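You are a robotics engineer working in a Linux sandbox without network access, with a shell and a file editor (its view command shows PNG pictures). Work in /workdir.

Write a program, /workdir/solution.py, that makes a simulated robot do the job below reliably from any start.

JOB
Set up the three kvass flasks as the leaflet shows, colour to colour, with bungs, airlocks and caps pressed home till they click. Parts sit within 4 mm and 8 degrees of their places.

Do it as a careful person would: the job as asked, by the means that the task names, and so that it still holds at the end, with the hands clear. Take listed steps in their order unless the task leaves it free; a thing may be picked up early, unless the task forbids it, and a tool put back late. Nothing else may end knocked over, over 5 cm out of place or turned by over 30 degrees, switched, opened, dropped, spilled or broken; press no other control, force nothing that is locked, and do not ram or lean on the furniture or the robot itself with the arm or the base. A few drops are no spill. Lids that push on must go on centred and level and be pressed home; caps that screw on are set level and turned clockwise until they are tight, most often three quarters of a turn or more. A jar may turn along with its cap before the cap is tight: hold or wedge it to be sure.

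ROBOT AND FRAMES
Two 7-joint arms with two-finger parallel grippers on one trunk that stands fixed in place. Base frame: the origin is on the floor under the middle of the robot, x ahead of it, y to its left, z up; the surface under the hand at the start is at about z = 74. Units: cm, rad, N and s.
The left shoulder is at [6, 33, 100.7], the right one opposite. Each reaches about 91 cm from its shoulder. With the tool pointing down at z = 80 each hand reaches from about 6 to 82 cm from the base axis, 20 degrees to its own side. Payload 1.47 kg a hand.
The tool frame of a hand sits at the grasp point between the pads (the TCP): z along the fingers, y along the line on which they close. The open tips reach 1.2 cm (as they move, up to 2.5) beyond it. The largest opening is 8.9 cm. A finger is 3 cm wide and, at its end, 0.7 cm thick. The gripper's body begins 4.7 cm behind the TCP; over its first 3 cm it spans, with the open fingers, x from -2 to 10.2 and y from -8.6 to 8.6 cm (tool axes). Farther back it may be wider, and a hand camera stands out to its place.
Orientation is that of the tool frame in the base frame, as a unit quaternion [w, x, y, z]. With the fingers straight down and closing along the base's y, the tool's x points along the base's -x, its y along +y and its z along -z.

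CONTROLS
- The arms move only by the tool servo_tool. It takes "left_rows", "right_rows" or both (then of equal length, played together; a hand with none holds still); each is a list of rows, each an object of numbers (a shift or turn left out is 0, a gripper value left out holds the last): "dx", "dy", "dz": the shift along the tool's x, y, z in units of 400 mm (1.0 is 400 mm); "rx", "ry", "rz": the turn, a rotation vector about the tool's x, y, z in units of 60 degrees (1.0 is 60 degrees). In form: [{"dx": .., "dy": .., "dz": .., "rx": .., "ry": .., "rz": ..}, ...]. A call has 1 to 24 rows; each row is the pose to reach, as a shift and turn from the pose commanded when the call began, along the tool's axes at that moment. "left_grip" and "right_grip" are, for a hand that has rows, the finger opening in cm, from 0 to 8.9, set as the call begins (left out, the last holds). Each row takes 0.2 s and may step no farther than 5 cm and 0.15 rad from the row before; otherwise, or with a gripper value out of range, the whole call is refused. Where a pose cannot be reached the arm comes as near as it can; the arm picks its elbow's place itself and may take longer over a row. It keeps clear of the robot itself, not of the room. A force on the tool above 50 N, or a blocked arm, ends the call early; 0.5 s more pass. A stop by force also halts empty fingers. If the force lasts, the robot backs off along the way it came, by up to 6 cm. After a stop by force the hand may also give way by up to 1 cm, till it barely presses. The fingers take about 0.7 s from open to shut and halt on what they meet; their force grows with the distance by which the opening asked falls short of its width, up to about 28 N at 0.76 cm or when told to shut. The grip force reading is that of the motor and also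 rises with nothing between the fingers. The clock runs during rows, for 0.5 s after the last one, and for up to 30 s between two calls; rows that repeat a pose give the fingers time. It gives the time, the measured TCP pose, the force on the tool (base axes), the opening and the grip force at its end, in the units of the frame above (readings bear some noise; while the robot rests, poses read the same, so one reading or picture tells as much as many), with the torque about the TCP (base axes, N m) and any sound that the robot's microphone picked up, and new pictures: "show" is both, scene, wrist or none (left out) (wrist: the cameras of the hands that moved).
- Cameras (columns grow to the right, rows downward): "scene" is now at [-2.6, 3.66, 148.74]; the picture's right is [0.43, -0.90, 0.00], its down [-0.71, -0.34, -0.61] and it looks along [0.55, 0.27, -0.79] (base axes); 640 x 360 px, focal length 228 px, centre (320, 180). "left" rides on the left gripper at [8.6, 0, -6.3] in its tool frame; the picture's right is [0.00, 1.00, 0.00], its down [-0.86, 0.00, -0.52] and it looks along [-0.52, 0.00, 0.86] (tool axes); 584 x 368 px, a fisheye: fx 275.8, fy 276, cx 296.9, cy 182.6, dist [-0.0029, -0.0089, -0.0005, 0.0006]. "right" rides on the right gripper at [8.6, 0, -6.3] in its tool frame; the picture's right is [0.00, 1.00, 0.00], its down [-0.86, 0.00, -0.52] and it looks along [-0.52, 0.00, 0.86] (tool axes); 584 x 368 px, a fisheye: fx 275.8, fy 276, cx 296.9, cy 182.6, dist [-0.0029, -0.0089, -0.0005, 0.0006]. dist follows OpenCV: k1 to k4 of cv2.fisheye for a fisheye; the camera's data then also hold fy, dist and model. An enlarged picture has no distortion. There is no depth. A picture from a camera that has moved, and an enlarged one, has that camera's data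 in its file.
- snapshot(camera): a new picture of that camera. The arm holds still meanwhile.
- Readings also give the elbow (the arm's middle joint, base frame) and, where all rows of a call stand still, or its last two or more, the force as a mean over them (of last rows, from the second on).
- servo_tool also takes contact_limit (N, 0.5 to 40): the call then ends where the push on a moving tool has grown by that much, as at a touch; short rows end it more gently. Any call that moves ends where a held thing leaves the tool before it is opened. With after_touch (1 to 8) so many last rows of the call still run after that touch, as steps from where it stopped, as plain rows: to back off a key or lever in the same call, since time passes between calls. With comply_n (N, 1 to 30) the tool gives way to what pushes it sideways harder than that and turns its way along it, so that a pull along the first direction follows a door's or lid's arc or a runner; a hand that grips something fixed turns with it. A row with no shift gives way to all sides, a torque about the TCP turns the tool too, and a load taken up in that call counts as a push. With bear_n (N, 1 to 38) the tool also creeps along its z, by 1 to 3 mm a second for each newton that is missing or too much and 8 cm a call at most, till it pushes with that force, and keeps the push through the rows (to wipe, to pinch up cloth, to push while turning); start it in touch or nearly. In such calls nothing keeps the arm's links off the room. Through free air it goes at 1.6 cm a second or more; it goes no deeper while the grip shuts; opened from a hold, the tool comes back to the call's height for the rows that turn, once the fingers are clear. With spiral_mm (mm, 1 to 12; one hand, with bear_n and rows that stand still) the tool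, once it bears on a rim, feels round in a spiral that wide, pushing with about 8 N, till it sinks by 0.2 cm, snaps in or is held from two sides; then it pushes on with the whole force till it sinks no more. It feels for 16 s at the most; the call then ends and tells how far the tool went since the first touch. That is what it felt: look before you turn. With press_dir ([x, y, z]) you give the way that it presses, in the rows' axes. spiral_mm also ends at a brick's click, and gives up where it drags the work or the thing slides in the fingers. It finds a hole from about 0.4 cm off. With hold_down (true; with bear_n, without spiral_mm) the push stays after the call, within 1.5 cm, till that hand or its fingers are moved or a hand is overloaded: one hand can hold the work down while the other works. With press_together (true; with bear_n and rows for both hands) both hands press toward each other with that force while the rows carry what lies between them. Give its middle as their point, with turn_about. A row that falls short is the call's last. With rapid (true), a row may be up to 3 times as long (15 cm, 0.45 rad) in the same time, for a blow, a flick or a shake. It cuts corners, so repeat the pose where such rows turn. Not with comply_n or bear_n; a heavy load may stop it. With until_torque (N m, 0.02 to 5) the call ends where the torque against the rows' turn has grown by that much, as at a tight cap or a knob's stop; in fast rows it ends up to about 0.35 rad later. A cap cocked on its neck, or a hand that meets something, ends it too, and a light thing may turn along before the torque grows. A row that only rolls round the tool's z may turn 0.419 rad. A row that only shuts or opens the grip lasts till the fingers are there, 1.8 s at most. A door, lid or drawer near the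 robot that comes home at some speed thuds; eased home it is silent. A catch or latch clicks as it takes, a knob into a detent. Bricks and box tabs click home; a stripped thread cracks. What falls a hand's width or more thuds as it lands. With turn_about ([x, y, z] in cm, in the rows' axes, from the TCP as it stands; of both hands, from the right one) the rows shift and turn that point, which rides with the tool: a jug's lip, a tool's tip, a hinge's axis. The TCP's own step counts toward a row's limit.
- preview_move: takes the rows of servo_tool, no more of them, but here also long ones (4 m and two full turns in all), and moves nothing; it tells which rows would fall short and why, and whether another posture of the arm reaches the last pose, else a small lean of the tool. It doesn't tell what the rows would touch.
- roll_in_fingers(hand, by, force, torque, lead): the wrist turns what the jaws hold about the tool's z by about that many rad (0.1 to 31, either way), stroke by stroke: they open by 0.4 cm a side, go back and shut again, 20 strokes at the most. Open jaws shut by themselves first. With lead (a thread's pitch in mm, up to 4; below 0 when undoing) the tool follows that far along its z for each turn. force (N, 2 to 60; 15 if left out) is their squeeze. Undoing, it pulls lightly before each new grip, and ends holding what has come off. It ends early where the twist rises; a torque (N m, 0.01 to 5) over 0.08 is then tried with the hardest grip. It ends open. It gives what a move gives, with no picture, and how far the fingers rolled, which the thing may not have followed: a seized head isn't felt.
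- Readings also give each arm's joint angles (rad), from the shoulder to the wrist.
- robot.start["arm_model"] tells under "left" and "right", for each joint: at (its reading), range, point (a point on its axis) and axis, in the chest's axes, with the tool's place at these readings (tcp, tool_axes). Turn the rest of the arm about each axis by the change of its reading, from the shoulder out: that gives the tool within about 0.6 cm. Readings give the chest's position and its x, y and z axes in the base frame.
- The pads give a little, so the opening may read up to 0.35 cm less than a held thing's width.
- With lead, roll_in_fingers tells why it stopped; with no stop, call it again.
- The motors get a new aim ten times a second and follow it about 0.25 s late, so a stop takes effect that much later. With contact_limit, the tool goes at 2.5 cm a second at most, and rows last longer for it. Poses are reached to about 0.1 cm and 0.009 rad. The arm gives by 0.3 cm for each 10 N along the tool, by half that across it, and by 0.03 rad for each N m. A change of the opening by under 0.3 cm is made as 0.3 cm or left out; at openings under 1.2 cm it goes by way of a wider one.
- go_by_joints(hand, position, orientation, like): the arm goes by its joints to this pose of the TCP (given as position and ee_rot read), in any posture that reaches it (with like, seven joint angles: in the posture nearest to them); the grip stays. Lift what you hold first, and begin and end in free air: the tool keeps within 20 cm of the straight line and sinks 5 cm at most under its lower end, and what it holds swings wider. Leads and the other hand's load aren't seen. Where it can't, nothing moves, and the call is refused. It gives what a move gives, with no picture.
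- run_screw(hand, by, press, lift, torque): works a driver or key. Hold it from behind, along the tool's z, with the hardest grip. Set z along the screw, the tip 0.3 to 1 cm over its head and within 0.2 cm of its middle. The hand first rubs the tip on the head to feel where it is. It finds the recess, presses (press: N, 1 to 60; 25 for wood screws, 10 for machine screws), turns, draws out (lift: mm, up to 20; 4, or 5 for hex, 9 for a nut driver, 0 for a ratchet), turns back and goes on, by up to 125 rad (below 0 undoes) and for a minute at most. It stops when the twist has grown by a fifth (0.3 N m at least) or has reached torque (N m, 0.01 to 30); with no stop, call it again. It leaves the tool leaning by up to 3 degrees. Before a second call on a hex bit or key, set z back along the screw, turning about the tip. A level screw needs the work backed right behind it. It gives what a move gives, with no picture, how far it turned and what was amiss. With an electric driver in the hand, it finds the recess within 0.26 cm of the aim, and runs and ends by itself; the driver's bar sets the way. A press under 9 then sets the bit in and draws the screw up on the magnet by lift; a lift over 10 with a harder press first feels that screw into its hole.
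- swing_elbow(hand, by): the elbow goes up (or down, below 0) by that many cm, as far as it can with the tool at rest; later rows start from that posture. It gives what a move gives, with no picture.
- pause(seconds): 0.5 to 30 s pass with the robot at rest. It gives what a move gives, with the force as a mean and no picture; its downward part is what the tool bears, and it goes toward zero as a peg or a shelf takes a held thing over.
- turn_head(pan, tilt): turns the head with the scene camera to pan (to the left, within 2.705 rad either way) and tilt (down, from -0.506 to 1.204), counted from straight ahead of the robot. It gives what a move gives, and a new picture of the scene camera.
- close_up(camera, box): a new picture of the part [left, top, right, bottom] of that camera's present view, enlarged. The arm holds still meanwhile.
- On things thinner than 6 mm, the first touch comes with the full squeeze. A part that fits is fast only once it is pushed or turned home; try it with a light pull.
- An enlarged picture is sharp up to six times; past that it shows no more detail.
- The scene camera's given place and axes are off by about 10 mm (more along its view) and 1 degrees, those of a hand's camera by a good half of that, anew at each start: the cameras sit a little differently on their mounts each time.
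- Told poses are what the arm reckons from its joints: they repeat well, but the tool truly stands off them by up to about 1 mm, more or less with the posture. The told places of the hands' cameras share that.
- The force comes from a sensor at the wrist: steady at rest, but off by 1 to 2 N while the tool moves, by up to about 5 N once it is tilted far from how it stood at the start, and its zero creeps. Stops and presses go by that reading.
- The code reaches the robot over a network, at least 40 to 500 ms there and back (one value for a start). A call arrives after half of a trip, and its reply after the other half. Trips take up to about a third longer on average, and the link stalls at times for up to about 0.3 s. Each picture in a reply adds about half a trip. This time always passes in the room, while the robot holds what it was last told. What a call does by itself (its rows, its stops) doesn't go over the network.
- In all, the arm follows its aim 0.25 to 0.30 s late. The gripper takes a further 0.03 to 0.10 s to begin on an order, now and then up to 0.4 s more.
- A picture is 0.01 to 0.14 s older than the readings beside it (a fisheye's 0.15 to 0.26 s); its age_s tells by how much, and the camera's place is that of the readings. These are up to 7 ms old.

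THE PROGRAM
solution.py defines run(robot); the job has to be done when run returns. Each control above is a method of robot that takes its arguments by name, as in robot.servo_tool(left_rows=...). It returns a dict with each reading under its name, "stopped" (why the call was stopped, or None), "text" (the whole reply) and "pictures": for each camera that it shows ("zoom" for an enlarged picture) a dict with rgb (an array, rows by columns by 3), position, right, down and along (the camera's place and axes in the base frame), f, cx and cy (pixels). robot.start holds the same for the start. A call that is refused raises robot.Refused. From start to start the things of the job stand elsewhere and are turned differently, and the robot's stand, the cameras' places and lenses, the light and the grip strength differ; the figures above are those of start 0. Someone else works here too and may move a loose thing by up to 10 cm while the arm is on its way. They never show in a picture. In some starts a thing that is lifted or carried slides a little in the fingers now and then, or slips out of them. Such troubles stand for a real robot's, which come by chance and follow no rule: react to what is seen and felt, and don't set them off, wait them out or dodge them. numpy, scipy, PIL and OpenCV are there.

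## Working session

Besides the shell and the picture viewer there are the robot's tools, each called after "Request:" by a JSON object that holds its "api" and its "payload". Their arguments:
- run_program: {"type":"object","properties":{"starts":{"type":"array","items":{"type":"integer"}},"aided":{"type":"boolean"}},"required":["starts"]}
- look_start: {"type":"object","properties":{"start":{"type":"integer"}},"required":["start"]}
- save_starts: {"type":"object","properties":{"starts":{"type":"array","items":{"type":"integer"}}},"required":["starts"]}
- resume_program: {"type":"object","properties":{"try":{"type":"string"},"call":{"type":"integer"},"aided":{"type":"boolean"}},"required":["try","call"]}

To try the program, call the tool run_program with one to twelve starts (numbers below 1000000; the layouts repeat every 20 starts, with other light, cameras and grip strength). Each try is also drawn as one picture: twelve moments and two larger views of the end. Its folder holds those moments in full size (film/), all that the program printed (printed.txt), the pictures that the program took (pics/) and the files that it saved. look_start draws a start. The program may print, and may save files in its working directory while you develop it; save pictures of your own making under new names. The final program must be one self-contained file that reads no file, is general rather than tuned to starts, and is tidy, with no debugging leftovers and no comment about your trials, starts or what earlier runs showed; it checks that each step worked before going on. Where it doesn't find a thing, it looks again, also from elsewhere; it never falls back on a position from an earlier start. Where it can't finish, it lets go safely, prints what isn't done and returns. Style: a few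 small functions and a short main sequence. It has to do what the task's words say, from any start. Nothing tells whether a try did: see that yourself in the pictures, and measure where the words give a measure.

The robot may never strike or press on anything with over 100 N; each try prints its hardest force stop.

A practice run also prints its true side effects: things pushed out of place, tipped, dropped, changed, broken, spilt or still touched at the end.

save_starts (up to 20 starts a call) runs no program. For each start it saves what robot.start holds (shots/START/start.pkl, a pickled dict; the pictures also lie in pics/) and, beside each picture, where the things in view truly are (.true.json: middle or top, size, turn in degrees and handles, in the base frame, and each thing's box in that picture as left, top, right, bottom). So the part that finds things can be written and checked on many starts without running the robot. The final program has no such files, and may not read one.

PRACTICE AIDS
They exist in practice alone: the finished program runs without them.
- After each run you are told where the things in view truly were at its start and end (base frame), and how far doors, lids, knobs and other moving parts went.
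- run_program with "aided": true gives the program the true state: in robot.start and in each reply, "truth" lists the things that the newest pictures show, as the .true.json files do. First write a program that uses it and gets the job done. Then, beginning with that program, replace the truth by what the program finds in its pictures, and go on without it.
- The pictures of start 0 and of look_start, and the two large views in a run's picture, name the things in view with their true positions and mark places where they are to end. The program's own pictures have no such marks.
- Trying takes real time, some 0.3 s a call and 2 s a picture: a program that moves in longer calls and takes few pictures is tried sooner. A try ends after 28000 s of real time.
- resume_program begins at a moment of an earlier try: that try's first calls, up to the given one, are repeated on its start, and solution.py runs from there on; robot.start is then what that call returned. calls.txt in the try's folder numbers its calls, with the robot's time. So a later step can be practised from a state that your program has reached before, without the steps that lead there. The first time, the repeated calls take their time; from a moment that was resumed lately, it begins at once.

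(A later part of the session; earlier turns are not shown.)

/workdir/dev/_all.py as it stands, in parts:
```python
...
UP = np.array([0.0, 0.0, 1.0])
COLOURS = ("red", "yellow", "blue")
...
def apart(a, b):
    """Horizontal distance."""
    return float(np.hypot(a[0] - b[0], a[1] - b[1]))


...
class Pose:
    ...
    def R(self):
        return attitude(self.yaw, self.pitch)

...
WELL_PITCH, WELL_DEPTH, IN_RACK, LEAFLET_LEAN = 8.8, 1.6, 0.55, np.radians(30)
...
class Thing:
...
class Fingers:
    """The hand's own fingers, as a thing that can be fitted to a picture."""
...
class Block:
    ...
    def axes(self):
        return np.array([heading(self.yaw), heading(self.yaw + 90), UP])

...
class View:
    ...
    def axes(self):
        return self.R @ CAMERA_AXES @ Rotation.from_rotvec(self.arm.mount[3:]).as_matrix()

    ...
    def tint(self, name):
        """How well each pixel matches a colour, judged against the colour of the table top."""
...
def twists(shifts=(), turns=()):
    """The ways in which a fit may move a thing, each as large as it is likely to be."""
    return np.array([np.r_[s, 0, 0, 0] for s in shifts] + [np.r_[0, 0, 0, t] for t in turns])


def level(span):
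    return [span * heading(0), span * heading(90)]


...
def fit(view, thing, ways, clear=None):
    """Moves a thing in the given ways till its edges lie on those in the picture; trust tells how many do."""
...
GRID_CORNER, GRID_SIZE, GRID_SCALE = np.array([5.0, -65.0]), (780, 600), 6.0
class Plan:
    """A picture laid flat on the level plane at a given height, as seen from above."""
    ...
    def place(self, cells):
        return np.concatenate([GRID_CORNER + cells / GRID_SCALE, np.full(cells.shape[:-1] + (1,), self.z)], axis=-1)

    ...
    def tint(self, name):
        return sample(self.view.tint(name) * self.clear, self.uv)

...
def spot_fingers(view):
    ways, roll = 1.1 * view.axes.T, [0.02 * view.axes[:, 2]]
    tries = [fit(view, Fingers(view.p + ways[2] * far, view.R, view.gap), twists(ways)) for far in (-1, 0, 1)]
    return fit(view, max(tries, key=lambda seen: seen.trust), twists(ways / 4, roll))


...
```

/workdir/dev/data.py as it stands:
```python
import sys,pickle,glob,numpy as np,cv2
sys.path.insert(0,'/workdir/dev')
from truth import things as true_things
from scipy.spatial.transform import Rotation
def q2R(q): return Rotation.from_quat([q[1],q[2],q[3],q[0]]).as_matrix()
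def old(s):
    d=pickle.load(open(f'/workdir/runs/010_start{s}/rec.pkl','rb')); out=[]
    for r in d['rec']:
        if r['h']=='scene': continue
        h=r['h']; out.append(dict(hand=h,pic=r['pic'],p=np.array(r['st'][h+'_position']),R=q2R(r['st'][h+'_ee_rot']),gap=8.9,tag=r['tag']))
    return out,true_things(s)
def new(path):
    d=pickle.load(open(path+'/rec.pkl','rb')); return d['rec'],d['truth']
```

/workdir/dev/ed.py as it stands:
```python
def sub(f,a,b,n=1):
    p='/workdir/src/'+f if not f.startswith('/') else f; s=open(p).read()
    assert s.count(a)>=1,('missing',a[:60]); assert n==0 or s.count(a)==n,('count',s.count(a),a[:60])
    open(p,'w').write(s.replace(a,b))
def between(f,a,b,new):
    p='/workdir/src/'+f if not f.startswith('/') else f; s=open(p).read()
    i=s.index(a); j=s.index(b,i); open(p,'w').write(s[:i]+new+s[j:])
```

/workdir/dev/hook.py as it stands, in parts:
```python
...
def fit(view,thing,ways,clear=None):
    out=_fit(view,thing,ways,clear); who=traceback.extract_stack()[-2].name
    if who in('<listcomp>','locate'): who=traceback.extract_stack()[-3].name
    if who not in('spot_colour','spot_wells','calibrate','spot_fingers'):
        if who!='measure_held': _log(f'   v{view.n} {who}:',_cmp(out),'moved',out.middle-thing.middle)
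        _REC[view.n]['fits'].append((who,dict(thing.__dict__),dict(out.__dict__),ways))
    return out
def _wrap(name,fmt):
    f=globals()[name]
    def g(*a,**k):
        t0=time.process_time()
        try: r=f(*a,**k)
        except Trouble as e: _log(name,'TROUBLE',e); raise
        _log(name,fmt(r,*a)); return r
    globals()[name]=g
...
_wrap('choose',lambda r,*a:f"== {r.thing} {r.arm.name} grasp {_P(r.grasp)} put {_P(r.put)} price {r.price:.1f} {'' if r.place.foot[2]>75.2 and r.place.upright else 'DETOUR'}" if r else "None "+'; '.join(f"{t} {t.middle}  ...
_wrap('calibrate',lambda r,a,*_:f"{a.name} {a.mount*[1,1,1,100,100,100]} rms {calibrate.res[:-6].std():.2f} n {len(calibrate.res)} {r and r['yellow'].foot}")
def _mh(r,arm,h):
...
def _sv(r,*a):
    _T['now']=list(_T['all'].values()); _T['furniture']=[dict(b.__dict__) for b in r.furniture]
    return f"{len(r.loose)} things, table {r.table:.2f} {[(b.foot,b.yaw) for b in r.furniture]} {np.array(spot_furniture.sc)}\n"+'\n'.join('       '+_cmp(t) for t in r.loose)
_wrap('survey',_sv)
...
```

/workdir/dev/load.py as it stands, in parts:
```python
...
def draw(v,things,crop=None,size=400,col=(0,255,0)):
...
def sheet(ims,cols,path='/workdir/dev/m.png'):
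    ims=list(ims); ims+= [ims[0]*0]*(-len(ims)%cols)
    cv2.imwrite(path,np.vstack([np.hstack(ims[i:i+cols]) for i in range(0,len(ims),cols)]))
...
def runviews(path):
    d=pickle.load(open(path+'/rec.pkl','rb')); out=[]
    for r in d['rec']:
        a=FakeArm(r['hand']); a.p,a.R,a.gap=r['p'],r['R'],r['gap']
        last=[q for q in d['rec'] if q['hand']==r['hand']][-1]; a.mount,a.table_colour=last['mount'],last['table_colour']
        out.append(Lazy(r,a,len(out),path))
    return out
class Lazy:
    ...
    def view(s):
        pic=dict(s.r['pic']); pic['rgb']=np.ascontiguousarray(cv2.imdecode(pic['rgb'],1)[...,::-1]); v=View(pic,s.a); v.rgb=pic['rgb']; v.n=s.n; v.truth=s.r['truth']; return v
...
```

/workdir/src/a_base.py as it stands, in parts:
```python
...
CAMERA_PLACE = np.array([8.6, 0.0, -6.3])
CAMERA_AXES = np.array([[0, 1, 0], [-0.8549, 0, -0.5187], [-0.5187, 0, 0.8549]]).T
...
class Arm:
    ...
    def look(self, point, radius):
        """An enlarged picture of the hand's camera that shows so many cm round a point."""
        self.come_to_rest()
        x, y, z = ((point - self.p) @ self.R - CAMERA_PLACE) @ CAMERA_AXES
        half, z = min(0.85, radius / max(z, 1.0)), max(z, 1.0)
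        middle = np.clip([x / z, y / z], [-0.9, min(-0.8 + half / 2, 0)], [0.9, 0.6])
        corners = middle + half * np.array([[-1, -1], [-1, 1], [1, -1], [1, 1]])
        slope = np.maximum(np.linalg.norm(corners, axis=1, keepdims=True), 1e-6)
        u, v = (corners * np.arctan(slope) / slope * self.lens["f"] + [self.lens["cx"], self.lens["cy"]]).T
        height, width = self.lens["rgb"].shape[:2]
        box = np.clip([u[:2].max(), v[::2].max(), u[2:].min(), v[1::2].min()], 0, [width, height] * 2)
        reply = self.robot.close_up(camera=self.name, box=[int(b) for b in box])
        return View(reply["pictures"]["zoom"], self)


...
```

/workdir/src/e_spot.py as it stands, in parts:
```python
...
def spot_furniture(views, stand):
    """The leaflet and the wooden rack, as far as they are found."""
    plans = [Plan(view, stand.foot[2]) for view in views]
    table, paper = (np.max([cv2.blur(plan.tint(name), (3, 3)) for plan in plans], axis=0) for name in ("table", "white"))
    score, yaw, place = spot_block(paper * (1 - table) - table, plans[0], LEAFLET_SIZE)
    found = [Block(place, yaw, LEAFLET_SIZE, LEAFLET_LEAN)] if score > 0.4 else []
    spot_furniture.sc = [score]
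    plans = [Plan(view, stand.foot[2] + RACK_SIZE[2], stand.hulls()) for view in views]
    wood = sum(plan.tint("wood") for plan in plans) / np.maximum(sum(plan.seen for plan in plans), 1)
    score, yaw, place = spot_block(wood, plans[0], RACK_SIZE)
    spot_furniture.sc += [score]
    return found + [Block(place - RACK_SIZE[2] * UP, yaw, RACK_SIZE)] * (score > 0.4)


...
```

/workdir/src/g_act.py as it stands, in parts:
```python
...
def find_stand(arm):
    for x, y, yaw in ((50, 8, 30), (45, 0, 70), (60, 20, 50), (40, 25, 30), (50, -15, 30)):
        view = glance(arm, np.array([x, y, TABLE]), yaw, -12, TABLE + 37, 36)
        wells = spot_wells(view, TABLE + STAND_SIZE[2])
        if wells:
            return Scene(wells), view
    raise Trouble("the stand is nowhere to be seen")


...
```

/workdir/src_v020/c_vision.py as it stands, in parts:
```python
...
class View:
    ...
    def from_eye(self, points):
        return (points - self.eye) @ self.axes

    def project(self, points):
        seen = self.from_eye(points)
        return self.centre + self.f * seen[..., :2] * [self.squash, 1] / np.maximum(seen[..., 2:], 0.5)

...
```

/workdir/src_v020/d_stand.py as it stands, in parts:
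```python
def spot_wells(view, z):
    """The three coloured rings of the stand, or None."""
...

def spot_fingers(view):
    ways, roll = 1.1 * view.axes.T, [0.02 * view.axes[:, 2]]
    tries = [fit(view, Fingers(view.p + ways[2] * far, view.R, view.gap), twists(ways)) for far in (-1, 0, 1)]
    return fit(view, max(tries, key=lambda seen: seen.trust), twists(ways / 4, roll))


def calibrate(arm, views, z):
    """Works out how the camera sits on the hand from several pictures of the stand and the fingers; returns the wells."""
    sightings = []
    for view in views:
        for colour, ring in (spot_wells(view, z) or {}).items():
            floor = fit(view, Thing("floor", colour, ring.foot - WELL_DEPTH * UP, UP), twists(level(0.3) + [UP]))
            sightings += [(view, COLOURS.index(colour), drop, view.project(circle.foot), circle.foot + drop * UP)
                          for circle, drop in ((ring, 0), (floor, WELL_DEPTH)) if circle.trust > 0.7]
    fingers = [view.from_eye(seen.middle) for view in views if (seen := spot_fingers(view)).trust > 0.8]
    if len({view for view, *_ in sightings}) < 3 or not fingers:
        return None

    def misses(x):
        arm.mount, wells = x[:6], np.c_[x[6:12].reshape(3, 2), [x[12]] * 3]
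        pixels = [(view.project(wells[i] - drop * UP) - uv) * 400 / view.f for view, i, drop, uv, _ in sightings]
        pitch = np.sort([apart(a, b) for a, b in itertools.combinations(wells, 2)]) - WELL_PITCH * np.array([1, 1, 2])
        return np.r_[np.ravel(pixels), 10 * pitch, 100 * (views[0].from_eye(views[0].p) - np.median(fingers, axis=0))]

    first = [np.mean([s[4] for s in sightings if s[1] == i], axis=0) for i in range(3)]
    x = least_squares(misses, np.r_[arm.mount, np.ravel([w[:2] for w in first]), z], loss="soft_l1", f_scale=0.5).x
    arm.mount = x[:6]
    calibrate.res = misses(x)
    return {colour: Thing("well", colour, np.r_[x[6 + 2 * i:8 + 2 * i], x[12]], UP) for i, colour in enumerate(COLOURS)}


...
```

```bash
cd /workdir/dev && cat > k1.py <<'EOF'
from load import *
L=runviews('/workdir/runs/027_start37')
vs=[l.view() for l in L]
a=vs[0].arm
print([ (l.r['hand'],l.r['where'][-2:],l.r['table_colour']) for l in L])
for v in vs: v.arm.mount=np.zeros(6)
for v in vs:
    plan=Plan(v,76.9); out=[]
    radius = np.hypot(*np.mgrid[-30:31, -30:31]) / GRID_SCALE
    ring, beside = abs(radius - 3.97) < 0.3, abs(abs(radius - 3.97) - 0.8) < 0.2
    W=[]
    for colour in COLOURS:
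        likeness = cv2.filter2D(plan.tint(colour), -1, np.float32(ring / ring.sum() - beside / beside.sum()))
        _, best, _, cell = cv2.minMaxLoc(likeness)
        w=fit(v, Thing("well", colour, plan.place(np.array(cell)), UP), twists(level(0.4) + [1.5 * UP]), plan.clear)
        out.append((colour,round(best,2),round(w.trust,2),w.foot)); W.append(w)
    f=spot_fingers(v)
    print(v.n,v.f,v.size,out,[round(apart(a.foot, b.foot),2) for a, b in itertools.combinations(W, 2)]); print('    fingers',f.trust,(f.middle-v.p)@v.axes, Rotation.from_matrix(v.axes.T@f.R@v.R.T@v.axes).as_rotvec()*100)
print([ (t['name'],t['centre']) for t in L[-1].r['truth'] if 'stand' in t['name']])
EOF
python3 k1.py
```

```text
[('left', ['find_stand', 'glance'], array([4.83, 4.87, 4.9 ])), ('left', ['find_stand', 'glance'], array([4.83, 4.87, 4.9 ])), ('left', ['overview', 'glance'], array([4.83, 4.87, 4.9 ])), ('left', ['overview', 'glance'], array([4.83, 4.87, 4.9 ])), ('left', ['overview', 'glance'], array([4.83, 4.87, 4.9 ])), ('left', ['survey', 'glance'], array([4.83, 4.87, 4.9 ])), ('left', ['survey', 'glance'], array([4.83, 4.87, 4.9 ])), ('left', ['survey', 'glance'], array([4.83, 4.87, 4.9 ]))]
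0 368.9 (584, 584) [('red', 0.78, 0.74, array([55.8 , 11.88, 76.09])), ('yellow', 0.85, 0.61, array([55.73,  3.13, 76.33])), ('blue', 0.57, 0.57, array([55.41, -6.91, 76.6 ]))] [8.75, 18.8, 10.05]
    fingers 0.41372767090797424 [ 0.31  0.49 -1.78] [ 0.   -0.   -0.28]
1 368.9 (584, 584) [('red', 0.8, 0.64, array([55.82, 12.39, 76.18])), ('yellow', 0.88, 0.58, array([56.  ,  2.72, 76.47])), ('blue', 0.58, 0.65, array([56.29, -6.16, 76.53]))] [9.68, 18.56, 8.89]
    fingers 0.5726526975631714 [ 0.    0.66 -2.05] [0.   0.   0.84]
2 380.2 (584, 584) [('red', 0.72, 0.7, array([55.95, 11.56, 76.78])), ('yellow', 0.84, 0.7, array([55.25,  2.33, 76.63])), ('blue', 0.55, 0.67, array([55.47, -6.7 , 76.88]))] [9.26, 18.27, 9.03]
    fingers 0.5063039064407349 [ 0.    0.75 -2.  ] [0.   0.   0.93]
3 385.2 (584, 584) [('red', 0.71, 0.61, array([55.81, 10.34, 76.72])), ('yellow', 0.27, 0.0, array([55.5 ,  1.33, 76.9 ])), ('blue', 0.36, 0.55, array([37.7 , 18.64, 77.76]))] [9.01, 19.93, 24.83]
    fingers 0.6831046342849731 [ 0.24  0.27 -1.97] [0.   0.   0.86]
4 385.2 (584, 584) [('red', 0.31, 0.88, array([54.48, 11.16, 77.43])), ('yellow', 0.17, 0.68, array([67.58, 12.92, 75.87])), ('blue', 0.04, 0.21, array([88.26, 19.99, 77.42]))] [13.22, 34.91, 21.85]
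    fingers 0.574138879776001 [ 0.27  0.56 -1.79] [-0.   -0.   -0.14]
5 527.2 (584, 584) [('red', 0.63, 0.99, array([55.37, 12.57, 75.73])), ('yellow', 0.66, 0.58, array([55.13,  2.91, 74.97])), ('blue', 0.47, 0.7, array([55.21, -6.93, 75.51]))] [9.67, 19.5, 9.84]
    fingers 0.28957438468933105 [ 0.03 -0.7   1.  ] [ 0.    0.   -1.84]
6 550.3 (584, 584) [('red', 0.59, 1.0, array([55.32, 12.31, 75.66])), ('yellow', 0.66, 0.42, array([55.23,  2.5 , 75.22])), ('blue', 0.48, 0.74, array([55.24, -7.29, 75.34]))] [9.8, 19.59, 9.79]
    fingers 0.5921481847763062 [-0.   -0.09  0.16] [0.   0.   1.53]
7 559.6 (584, 584) [('red', 0.6, 0.59, array([54.92, 12.8 , 76.57])), ('yellow', 0.72, 0.68, array([55.09,  3.39, 76.96])), ('blue', 0.56, 0.54, array([54.98, -6.56, 76.74]))] [9.41, 19.36, 9.95]
    fingers 0.417144238948822 [ 1.23 -0.92 -0.37] [0.   0.   1.33]
[('flask stand', [55.5, 3.0, 75.4])]
```

```bash
cd /workdir && grep -h "calibrate" runs/02[0-7]*/log.txt runs/01[5-9]*/log.txt | grep -v File | cut -c1-150 | head -100
```

```text
  54.2 calibrate left [ 0.2  -0.23  0.05 -0.32  0.11  1.22] rms 0.32 n 66 [57.79  7.09 76.88]
 100.5 calibrate right [ 0.09 -0.11  0.06 -0.24 -0.34  0.31] rms 0.19 n 54 [57.77  6.97 76.98]
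  47.5 calibrate left [-0.08  0.06 -0.03 -0.2   0.44 -0.2 ] rms 0.26 n 66 [55.04 11.3  76.92]
  84.1 calibrate right [-0.3   0.09  0.12 -1.45 -0.62  0.05] rms 0.17 n 52 [55.06 11.35 77.  ]
  51.6 calibrate left [ 0.85  0.38  0.72 -0.59 -0.09 -0.96] rms 0.17 n 66 [60.52  7.98 76.93]
  95.1 calibrate right [ 0.46  0.08  0.21  0.21 -1.04  0.32] rms 0.14 n 54 [60.42  8.   76.91]
  51.2 calibrate left [-0.22 -0.41 -0.24 -0.49 -0.18 -0.83] rms 0.28 n 66 [45.6   8.57 76.99]
  93.5 calibrate right [ 0.26 -0.    0.84  0.    0.37 -1.47] rms 0.11 n 54 [45.61  8.58 76.89]
  49.2 calibrate left [ 0.49  0.34  0.17 -0.35  0.21  0.3 ] rms 0.16 n 66 [55.52  3.02 76.95]
  86.0 calibrate right [ 0.36  0.01  0.01  0.25 -0.33 -0.35] rms 0.24 n 52 [55.51  3.04 76.92]
  46.1 calibrate left [ 0.37 -0.25 -1.23  0.62  1.   -0.46] rms 0.26 n 62 [56.57 16.73 77.05]
  83.4 calibrate right [-0.03  0.19 -0.14 -0.85 -1.49  0.64] rms 0.43 n 54 [56.51 16.89 76.81]
  54.3 calibrate left [ 0.26 -0.16 -0.5   0.01 -0.06 -0.12] rms 0.34 n 62 [54.48  0.13 76.92]
  94.7 calibrate right [ 0.14  0.19 -0.11  0.25  0.11 -0.06] rms 0.21 n 52 [54.54  0.17 76.88]
  47.5 calibrate left [ 0.73  0.22 -0.1  -0.23 -0.54  0.25] rms 0.22 n 66 [45.18 10.31 76.86]
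  89.6 calibrate right [-0.23 -0.04  0.19  0.09 -0.81  0.54] rms 0.14 n 54 [45.16 10.3  76.99]
  56.3 calibrate left [ 0.24  0.32  0.15  0.77  1.21 -0.21] rms 0.21 n 66 [56.04 14.7  76.95]
 100.4 calibrate right [ 0.3   0.42  0.73  0.19  0.09 -1.39] rms 0.13 n 54 [55.96 14.6  77.  ]
 224.0 calibrate left [ 0.35 -0.24 -1.25  0.88  0.99 -0.32] rms 0.26 n 64 [56.56 16.69 76.82]
 262.4 calibrate right [-0.03  0.15 -0.13 -0.99 -1.25  0.09] rms 0.18 n 52 [56.48 16.89 76.92]
  53.7 calibrate left [ 0.24  0.32  0.16  0.74  1.15 -0.39] rms 0.19 n 64 [56.05 14.64 76.99]
  98.7 calibrate right [ 0.3   0.44  0.74  0.16  0.01 -1.01] rms 0.13 n 54 [56.01 14.62 76.96]
  49.8 calibrate left [-0.15  0.49  0.44 -0.09  0.01  1.06] rms 0.30 n 64 [40.45  6.1  76.89]
  85.3 calibrate right [-0.28  0.06  0.63  0.2   0.64 -0.24] rms 0.14 n 54 [40.46  6.14 76.92]
  49.6 calibrate left [ 0.26  0.23 -1.56 -0.58  0.1  -1.37] rms 0.26 n 66 [58.09 10.5  76.95]
  92.4 calibrate right [ 0.44 -0.25 -0.44  0.42  0.13  0.29] rms 0.16 n 54 [58.12 10.42 77.01]
  45.9 calibrate left [ 0.01 -0.33 -0.62 -0.62 -0.24 -0.84] rms 0.22 n 64 [45.51  7.99 76.87]
  86.0 calibrate right [ 0.14  0.48  0.55 -0.03 -0.66  0.52] rms 0.24 n 54 [45.51  7.97 76.98]
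  53.5 calibrate left [-0.58 -0.02  1.16 -0.75 -0.24 -1.79] rms 0.15 n 62 [45.05 13.8  76.91]
  88.7 calibrate right [ 0.45 -0.58 -0.69 -0.28  0.12 -0.01] rms 0.17 n 52 [45.   13.81 76.86]
  52.1 calibrate left [ 0.74 -0.2   0.3  -0.41  1.67  0.62] rms 0.17 n 66 [60.36  7.46 76.91]
  95.6 calibrate right [ 0.53  0.88  0.13 -1.21  0.2   0.28] rms 0.14 n 54 [60.4   7.45 76.92]
  49.5 calibrate left [ 0.68 -0.3  -0.39 -0.83  0.05  0.64] rms 0.21 n 64 [54.49  0.21 76.9 ]
  85.7 calibrate right [-0.72 -0.9   0.64  0.58  0.15 -0.88] rms 0.15 n 54 [54.48  0.12 76.94]
  47.1 calibrate left [-0.07  0.02 -0.32  0.16 -0.64 -0.29] rms 0.49 n 64 [63.1  11.55 76.9 ]
  87.5 calibrate right [ 0.4   0.31  0.26 -0.04  0.13 -1.49] rms 0.26 n 50 [63.2  11.48 76.87]
  47.9 calibrate left [-0.53  0.3   0.14 -1.21 -1.09  0.87] rms 0.18 n 64 [51.11 12.06 76.82]
  88.4 calibrate right [ 0.12  0.08  0.98 -0.82  0.76 -0.42] rms 0.24 n 52 [51.08 12.04 76.85]
  46.1 calibrate left [ 0.5  -0.29 -0.87  0.93  0.52  0.2 ] rms 0.24 n 62 [55.09 11.36 76.88]
  81.4 calibrate right [-0.45 -0.11  0.88 -0.64  0.27 -0.42] rms 0.15 n 52 [55.06 11.35 76.97]
  48.1 calibrate left [ 0.41  0.87 -0.46 -1.8   0.95  0.23] rms 0.25 n 66 [60.55  8.   76.91]
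  86.8 calibrate right [ 0.16  0.46 -0.42  0.36  0.26  0.89] rms 0.19 n 54 [60.54  8.02 76.81]
  61.2 calibrate left [-0.01 -0.1  -0.39  0.02  0.05  1.07] rms 0.24 n 66 [45.66  8.61 76.98]
 110.7 calibrate right [-0.25  0.53  0.33 -0.5   0.26  1.01] rms 0.23 n 54 [45.63  8.65 76.81]
    wells = calibrate(arm, [view for view in views if view.arm is arm], TABLE + STAND_SIZE[2])
    _wrap('calibrate',lambda r,a,*_:f"{a.name} {a.mount*[1,1,1,100,100,100]} rms {calibrate.res[:-6].std():.2f} n {len(calibrate.res)} {r and r['yello
  51.0 calibrate left [-0.24 -0.37  0.45  0.07  0.16  0.54] rms 0.15 n 66 [60.45  8.04 77.01]
  93.7 calibrate right [-0.35  0.25  0.84  0.41 -0.91  0.71] rms 0.14 n 54 [60.6   7.97 76.88]
  50.8 calibrate left [ 0.56  0.8  -0.53  0.35  0.61 -0.14] rms 0.32 n 66 [63.19 11.48 76.91]
  92.5 calibrate right [ 0.15  0.43  0.58 -0.83 -0.36 -0.27] rms 0.15 n 54 [63.21 11.48 76.89]
  47.2 calibrate left [-0.04 -0.28 -0.24 -0.88  0.38 -0.04] rms 0.16 n 66 [51.04 12.   76.95]
  83.2 calibrate right [ 0.18  0.49 -0.68  0.36  0.73  0.33] rms 0.13 n 50 [51.16 12.07 76.82]
  47.2 calibrate left [-0.14  0.44  0.44 -0.2   0.35  0.44] rms 0.23 n 66 [40.45  6.14 76.94]
  84.3 calibrate right [-0.28  0.08  0.63  0.18  0.55 -0.17] rms 0.16 n 54 [40.43  6.12 76.89]
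  48.1 calibrate left [ 0.63 -0.65  0.07 -1.05  1.3  -0.99] rms 0.24 n 66 [60.38  7.38 76.9 ]
  86.2 calibrate right [-0.57  0.51  0.99  0.46 -1.26  1.2 ] rms 0.10 n 42 [60.37  7.5  77.02]
  57.2 calibrate left [ 0.18 -0.25  0.03 -0.2   0.21  0.97] rms 0.27 n 66 [57.77  7.07 76.95]
 103.5 calibrate right [ 0.09 -0.14  0.05 -0.18 -0.14  0.04] rms 0.21 n 54 [57.78  7.02 76.95]
  46.3 calibrate left [-0.09  0.07 -0.03 -0.13  0.43  0.08] rms 0.21 n 64 [55.03 11.26 76.87]
  82.7 calibrate right [-0.3   0.1   0.11 -1.33 -0.56  0.24] rms 0.17 n 54 [55.1  11.37 76.93]
  44.1 calibrate left [-0.05  0.16  0.89  0.18 -0.51  1.01] rms 0.23 n 66 [47.42  6.87 76.92]
  81.5 calibrate right [-0.24  0.18  0.65 -1.69  0.08 -0.36] rms 0.23 n 52 [47.32  6.91 76.94]
  50.6 calibrate left [ 0.84  0.4   0.71 -0.49 -0.01 -0.54] rms 0.21 n 66 [60.42  7.97 76.94]
  96.1 calibrate right [ 0.46  0.11  0.21  0.29 -1.32  0.49] rms 0.14 n 54 [60.41  8.   76.8 ]
  51.3 calibrate left [-0.22 -0.38 -0.25 -0.38 -0.37 -0.39] rms 0.37 n 66 [45.58  8.55 76.85]
  92.8 calibrate right [ 0.26  0.05  0.84 -0.08  0.14 -0.91] rms 0.15 n 54 [45.63  8.56 76.95]
  45.5 calibrate left [ 0.49  0.31  0.17 -0.3   0.29 -0.13] rms 0.20 n 64 [55.56  2.99 76.92]
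  86.0 calibrate right [ 0.36  0.04  0.02  0.18 -0.43 -0.03] rms 0.30 n 54 [55.55  3.05 76.97]
  47.3 calibrate left [ 0.36 -0.25 -1.23  0.65  1.01 -0.45] rms 0.28 n 66 [56.58 16.72 76.97]
  85.1 calibrate right [-0.03  0.15 -0.13 -0.95 -1.3   0.17] rms 0.23 n 52 [56.5  16.89 76.91]
  45.1 calibrate left [ 0.11  0.75 -0.74  1.23  1.03  0.91] rms 0.15 n 64 [60.51  8.01 76.99]
  84.2 calibrate right [ 0.33 -0.06 -0.01 -0.32 -0.43 -0.64] rms 0.21 n 54 [60.6   7.96 76.9 ]
  51.0 calibrate left [-0.17  0.22  0.12 -0.09  1.26 -0.17] rms 0.20 n 66 [45.52  8.03 76.86]
  92.4 calibrate right [ 0.66  0.34 -1.3   0.16 -1.25 -1.22] rms 0.69 n 54 [45.63  8.12 76.8 ]
  56.0 calibrate left [ 1.14 -0.01 -0.82 -0.03  0.29 -0.83] rms 0.23 n 64 [44.98 13.81 76.91]
 105.2 calibrate right [ 0.19  0.49  0.63 -0.16  1.27  0.27] rms 0.14 n 54 [44.96 13.76 76.85]
  48.5 calibrate left [-0.67 -0.    0.76 -0.47  0.05 -0.85] rms 0.27 n 64 [50.82  7.04 76.97]
  84.2 calibrate right [-0.56  0.08 -0.13  0.15  0.32 -0.09] rms 0.15 n 54 [50.83  6.99 76.96]
  54.4 calibrate left [ 0.26 -0.2  -0.5  -0.01  0.17 -0.64] rms 0.27 n 64 [54.46  0.18 76.97]
  94.9 calibrate right [ 0.15  0.2  -0.1   0.16  0.08 -0.06] rms 0.21 n 52 [54.52  0.19 76.91]
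```

```bash
cd /workdir/dev && cat > k2.py <<'EOF'
from load import *
L=runviews('/workdir/runs/027_start37')
vs=[l.view() for l in L]
for v in vs: v.arm.mount=np.zeros(6)
ims=[]
for v in vs[1:4]:
    f=spot_fingers(v)
    im=draw(v,[f],size=1168)
    ims.append(im[780:])
sheet(ims,1)
EOF
python3 k2.py
```

```text
(no output)
```

View /workdir/dev/m.png

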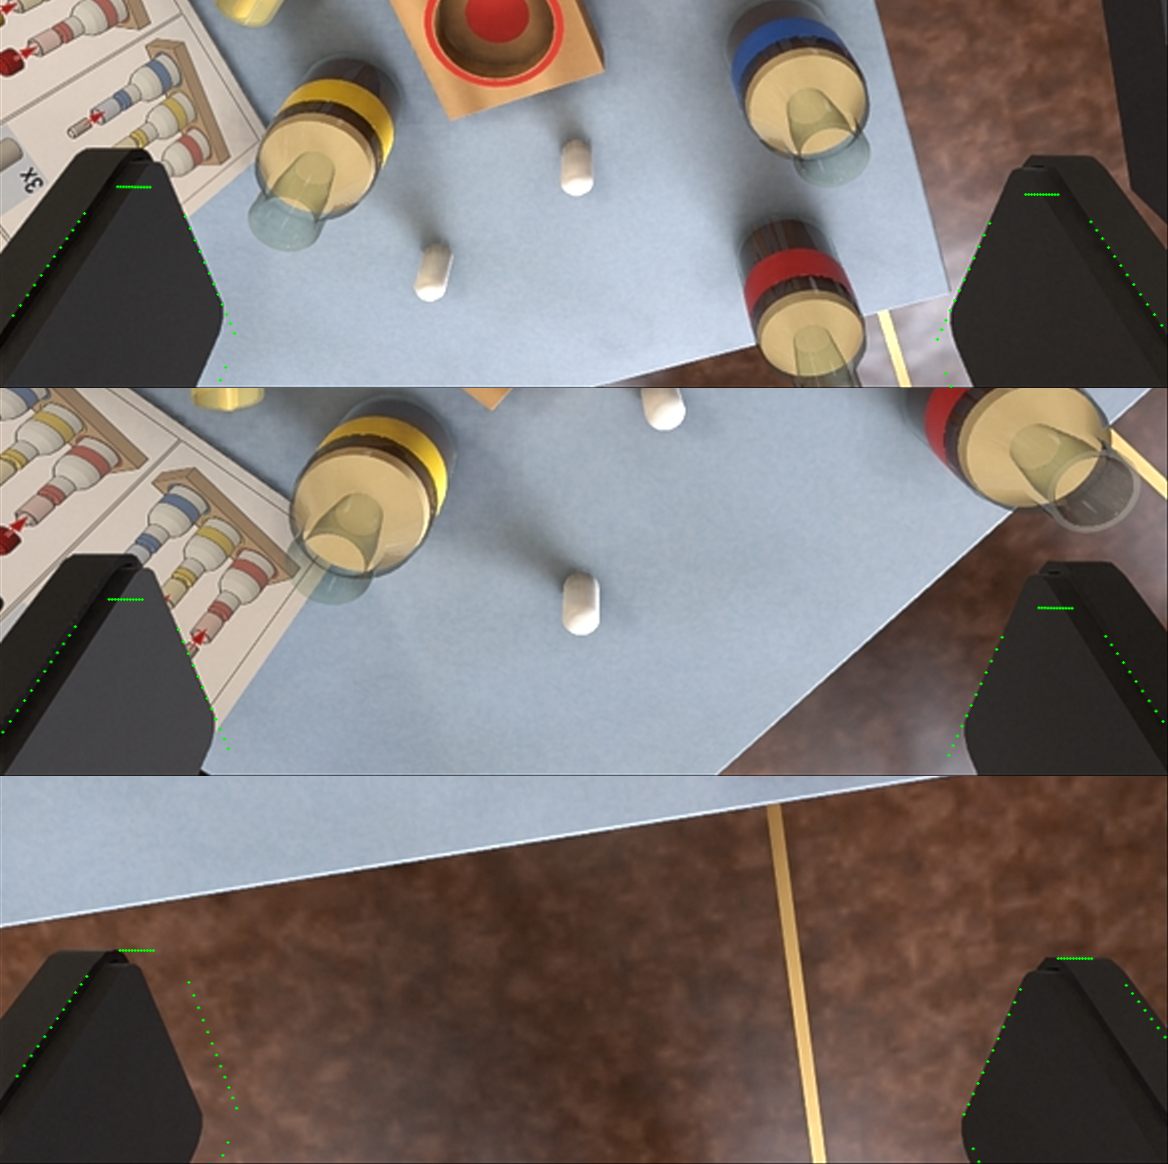

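```bash
cd /workdir/dev && cat ed.py && cat > k3.py <<'EOF'
from load import *
import time
def sf(view):
    ways, roll = 1.1 * view.axes.T, [0.02 * view.axes[:, 2]]
    tries = [fit(view, Fingers(view.p + ways[2] * far, view.R, view.gap), twists(ways)) for far in range(-3,4)]
    b=max(tries, key=lambda seen: seen.trust)
    return fit(view, b, twists(ways / 4, roll)),[round(t.trust,2) for t in tries]
L=runviews('/workdir/runs/027_start37')
vs=[l.view() for l in L]
for v in vs: v.arm.mount=np.zeros(6)
ims=[]
for v in vs:
    t=time.time(); f,tr=sf(v); print(v.n,round(f.trust,2),(f.middle-v.p)@v.axes,tr,time.time()-t)
    if v.n in(1,2,3): ims.append(draw(v,[f],size=1168)[780:])
sheet(ims,1)
EOF
python3 k3.py
```

```text
def sub(f,a,b,n=1):
    p='/workdir/src/'+f if not f.startswith('/') else f; s=open(p).read()
    assert s.count(a)>=1,('missing',a[:60]); assert n==0 or s.count(a)==n,('count',s.count(a),a[:60])
    open(p,'w').write(s.replace(a,b))
def between(f,a,b,new):
    p='/workdir/src/'+f if not f.startswith('/') else f; s=open(p).read()
    i=s.index(a); j=s.index(b,i); open(p,'w').write(s[:i]+new+s[j:])
0 0.96 [ 0.01  0.15 -2.38] [0.78, 0.77, 0.58, 0.37, 0.16, 0.17, 0.22] 0.15470027923583984
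1 0.99 [ 0.01  0.14 -2.38] [0.51, 0.78, 0.51, 0.35, 0.23, 0.32, 0.3] 0.1584937572479248
2 0.97 [ 0.01  0.14 -2.38] [0.0, 0.79, 0.57, 0.5, 0.25, 0.34, 0.21] 0.1600184440612793
3 0.97 [ 0.01  0.15 -2.37] [0.68, 0.8, 0.61, 0.37, 0.45, 0.42, 0.27] 0.1711273193359375
4 0.92 [ 0.01  0.13 -2.38] [0.0, 0.77, 0.52, 0.27, 0.24, 0.16, 0.24] 0.1619405746459961
5 0.27 [-0.29  0.42  3.69] [0.0, 0.0, 0.0, 0.0, 0.29, 0.24, 0.31] 0.12262511253356934
6 0.59 [-0.   -0.09  0.16] [0.0, 0.0, 0.0, 0.39, 0.37, 0.21, 0.37] 0.12324166297912598
7 0.42 [ 1.23 -0.92 -0.37] [0.0, 0.0, 0.0, 0.41, 0.44, 0.26, 0.38] 0.12542510032653809
```

```bash
cd /workdir/dev && cat > e_k.py <<'EOF'
from ed import *
between('c_vision.py','def spot_fingers','    def misses','''def spot_fingers(view):
    ways, roll = 1.1 * view.axes.T, [0.02 * view.axes[:, 2]]
    tries = [fit(view, Fingers(view.p + ways[2] * far, view.R, view.gap), twists(ways)) for far in range(-3, 4)]
    return fit(view, max(tries, key=lambda seen: seen.trust), twists(ways / 4, roll))


def sight_fingers(arm, views):
    """Shifts the camera on its mount till the fingers show where they are; tells whether it could make them out."""
    shifts = [(view.p - seen.middle) @ view.R for view in views if (seen := spot_fingers(view)).trust > 0.8]
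    if shifts:
        arm.mount = arm.mount + np.r_[np.median(shifts, axis=0), 0, 0, 0]
    return bool(shifts)


def calibrate(arm, views, z):
    """Works out how the camera sits on the hand from several pictures of the stand and the fingers; returns the wells."""
    sureness, sightings = 100 if sight_fingers(arm, views) else 1, []
    grasp_point = views[0].from_eye(views[0].p)
    for view in views:
        for colour, ring in (spot_wells(view, z) or {}).items():
            floor = fit(view, Thing("floor", colour, ring.foot - WELL_DEPTH * UP, UP), twists(level(0.3) + [UP]))
            sightings += [(view, COLOURS.index(colour), drop, view.project(circle.foot), circle.foot + drop * UP)
                          for circle, drop in ((ring, 0), (floor, WELL_DEPTH)) if circle.trust > 0.7]
    if len({view for view, *_ in sightings}) < 3 or len({s[1] for s in sightings}) < 3:
        return None

''')
sub('c_vision.py','100 * (views[0].from_eye(views[0].p) - np.median(fingers, axis=0))]','sureness * (views[0].from_eye(views[0].p) - grasp_point)]')
sub('c_vision.py','    calibrate.res = misses(x)\n','')
sub('e_spot.py' if 'spot_furniture.sc' in open('/workdir/src/e_spot.py').read() else 'd_stand.py','    spot_furniture.sc = [score]\n','')
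sub('e_spot.py' if 'spot_furniture.sc' in open('/workdir/src/e_spot.py').read() else 'd_stand.py','    spot_furniture.sc += [score]\n','')
sub('g_act.py','''TABLE + 37, 36)
''','''TABLE + 37, 36)
        sight_fingers(arm, [view])
''')
sub('a_base.py','x, y, z = ((point - self.p) @ self.R - CAMERA_PLACE) @ CAMERA_AXES','x, y, z = ((point - self.p) @ self.R - CAMERA_PLACE - self.mount[:3]) @ CAMERA_AXES')
# hook
sub('/workdir/dev/hook.py','''_wrap('calibrate',lambda r,a,*_:f"{a.name} {a.mount*[1,1,1,100,100,100]} rms {calibrate.res[:-6].std():.2f} n {len(calibrate.res)} {r and r['yellow'].foot}")''',
'''_lsq=least_squares
def least_squares(*a,**k):
    r=_lsq(*a,**k); _T['res']=r.fun; return r
_sb=spot_block
def spot_block(*a):
    r=_sb(*a); _T.setdefault('sc',[]).append(r[0]); return r
_wrap('calibrate',lambda r,a,*_:f"{a.name} {a.mount*[1,1,1,100,100,100]} rms {_T['res'][:-6].std():.2f} n {len(_T['res'])} {r['yellow'].foot}" if r else 'NONE')''')
sub('/workdir/dev/hook.py','np.array(spot_furniture.sc)',"np.array(_T['sc'])")
sub('/workdir/dev/hook.py',"'spot_fingers')","'spot_fingers','sight_fingers')")
EOF
grep -ln "def spot_fingers\|def calibrate" ../src/*.py; sed -i "s/c_vision.py/d_stand.py/g" e_k.py; grep -n "def spot_wells\|def spot_fingers\|def calibrate\|spot_furniture.sc" ../src/*.py
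```

```text
../src/d_stand.py
../src/d_stand.py:2:def spot_wells(view, z):
../src/d_stand.py:17:def spot_fingers(view):
../src/d_stand.py:23:def calibrate(arm, views, z):
../src/e_spot.py:22:    spot_furniture.sc = [score]
../src/e_spot.py:26:    spot_furniture.sc += [score]
```

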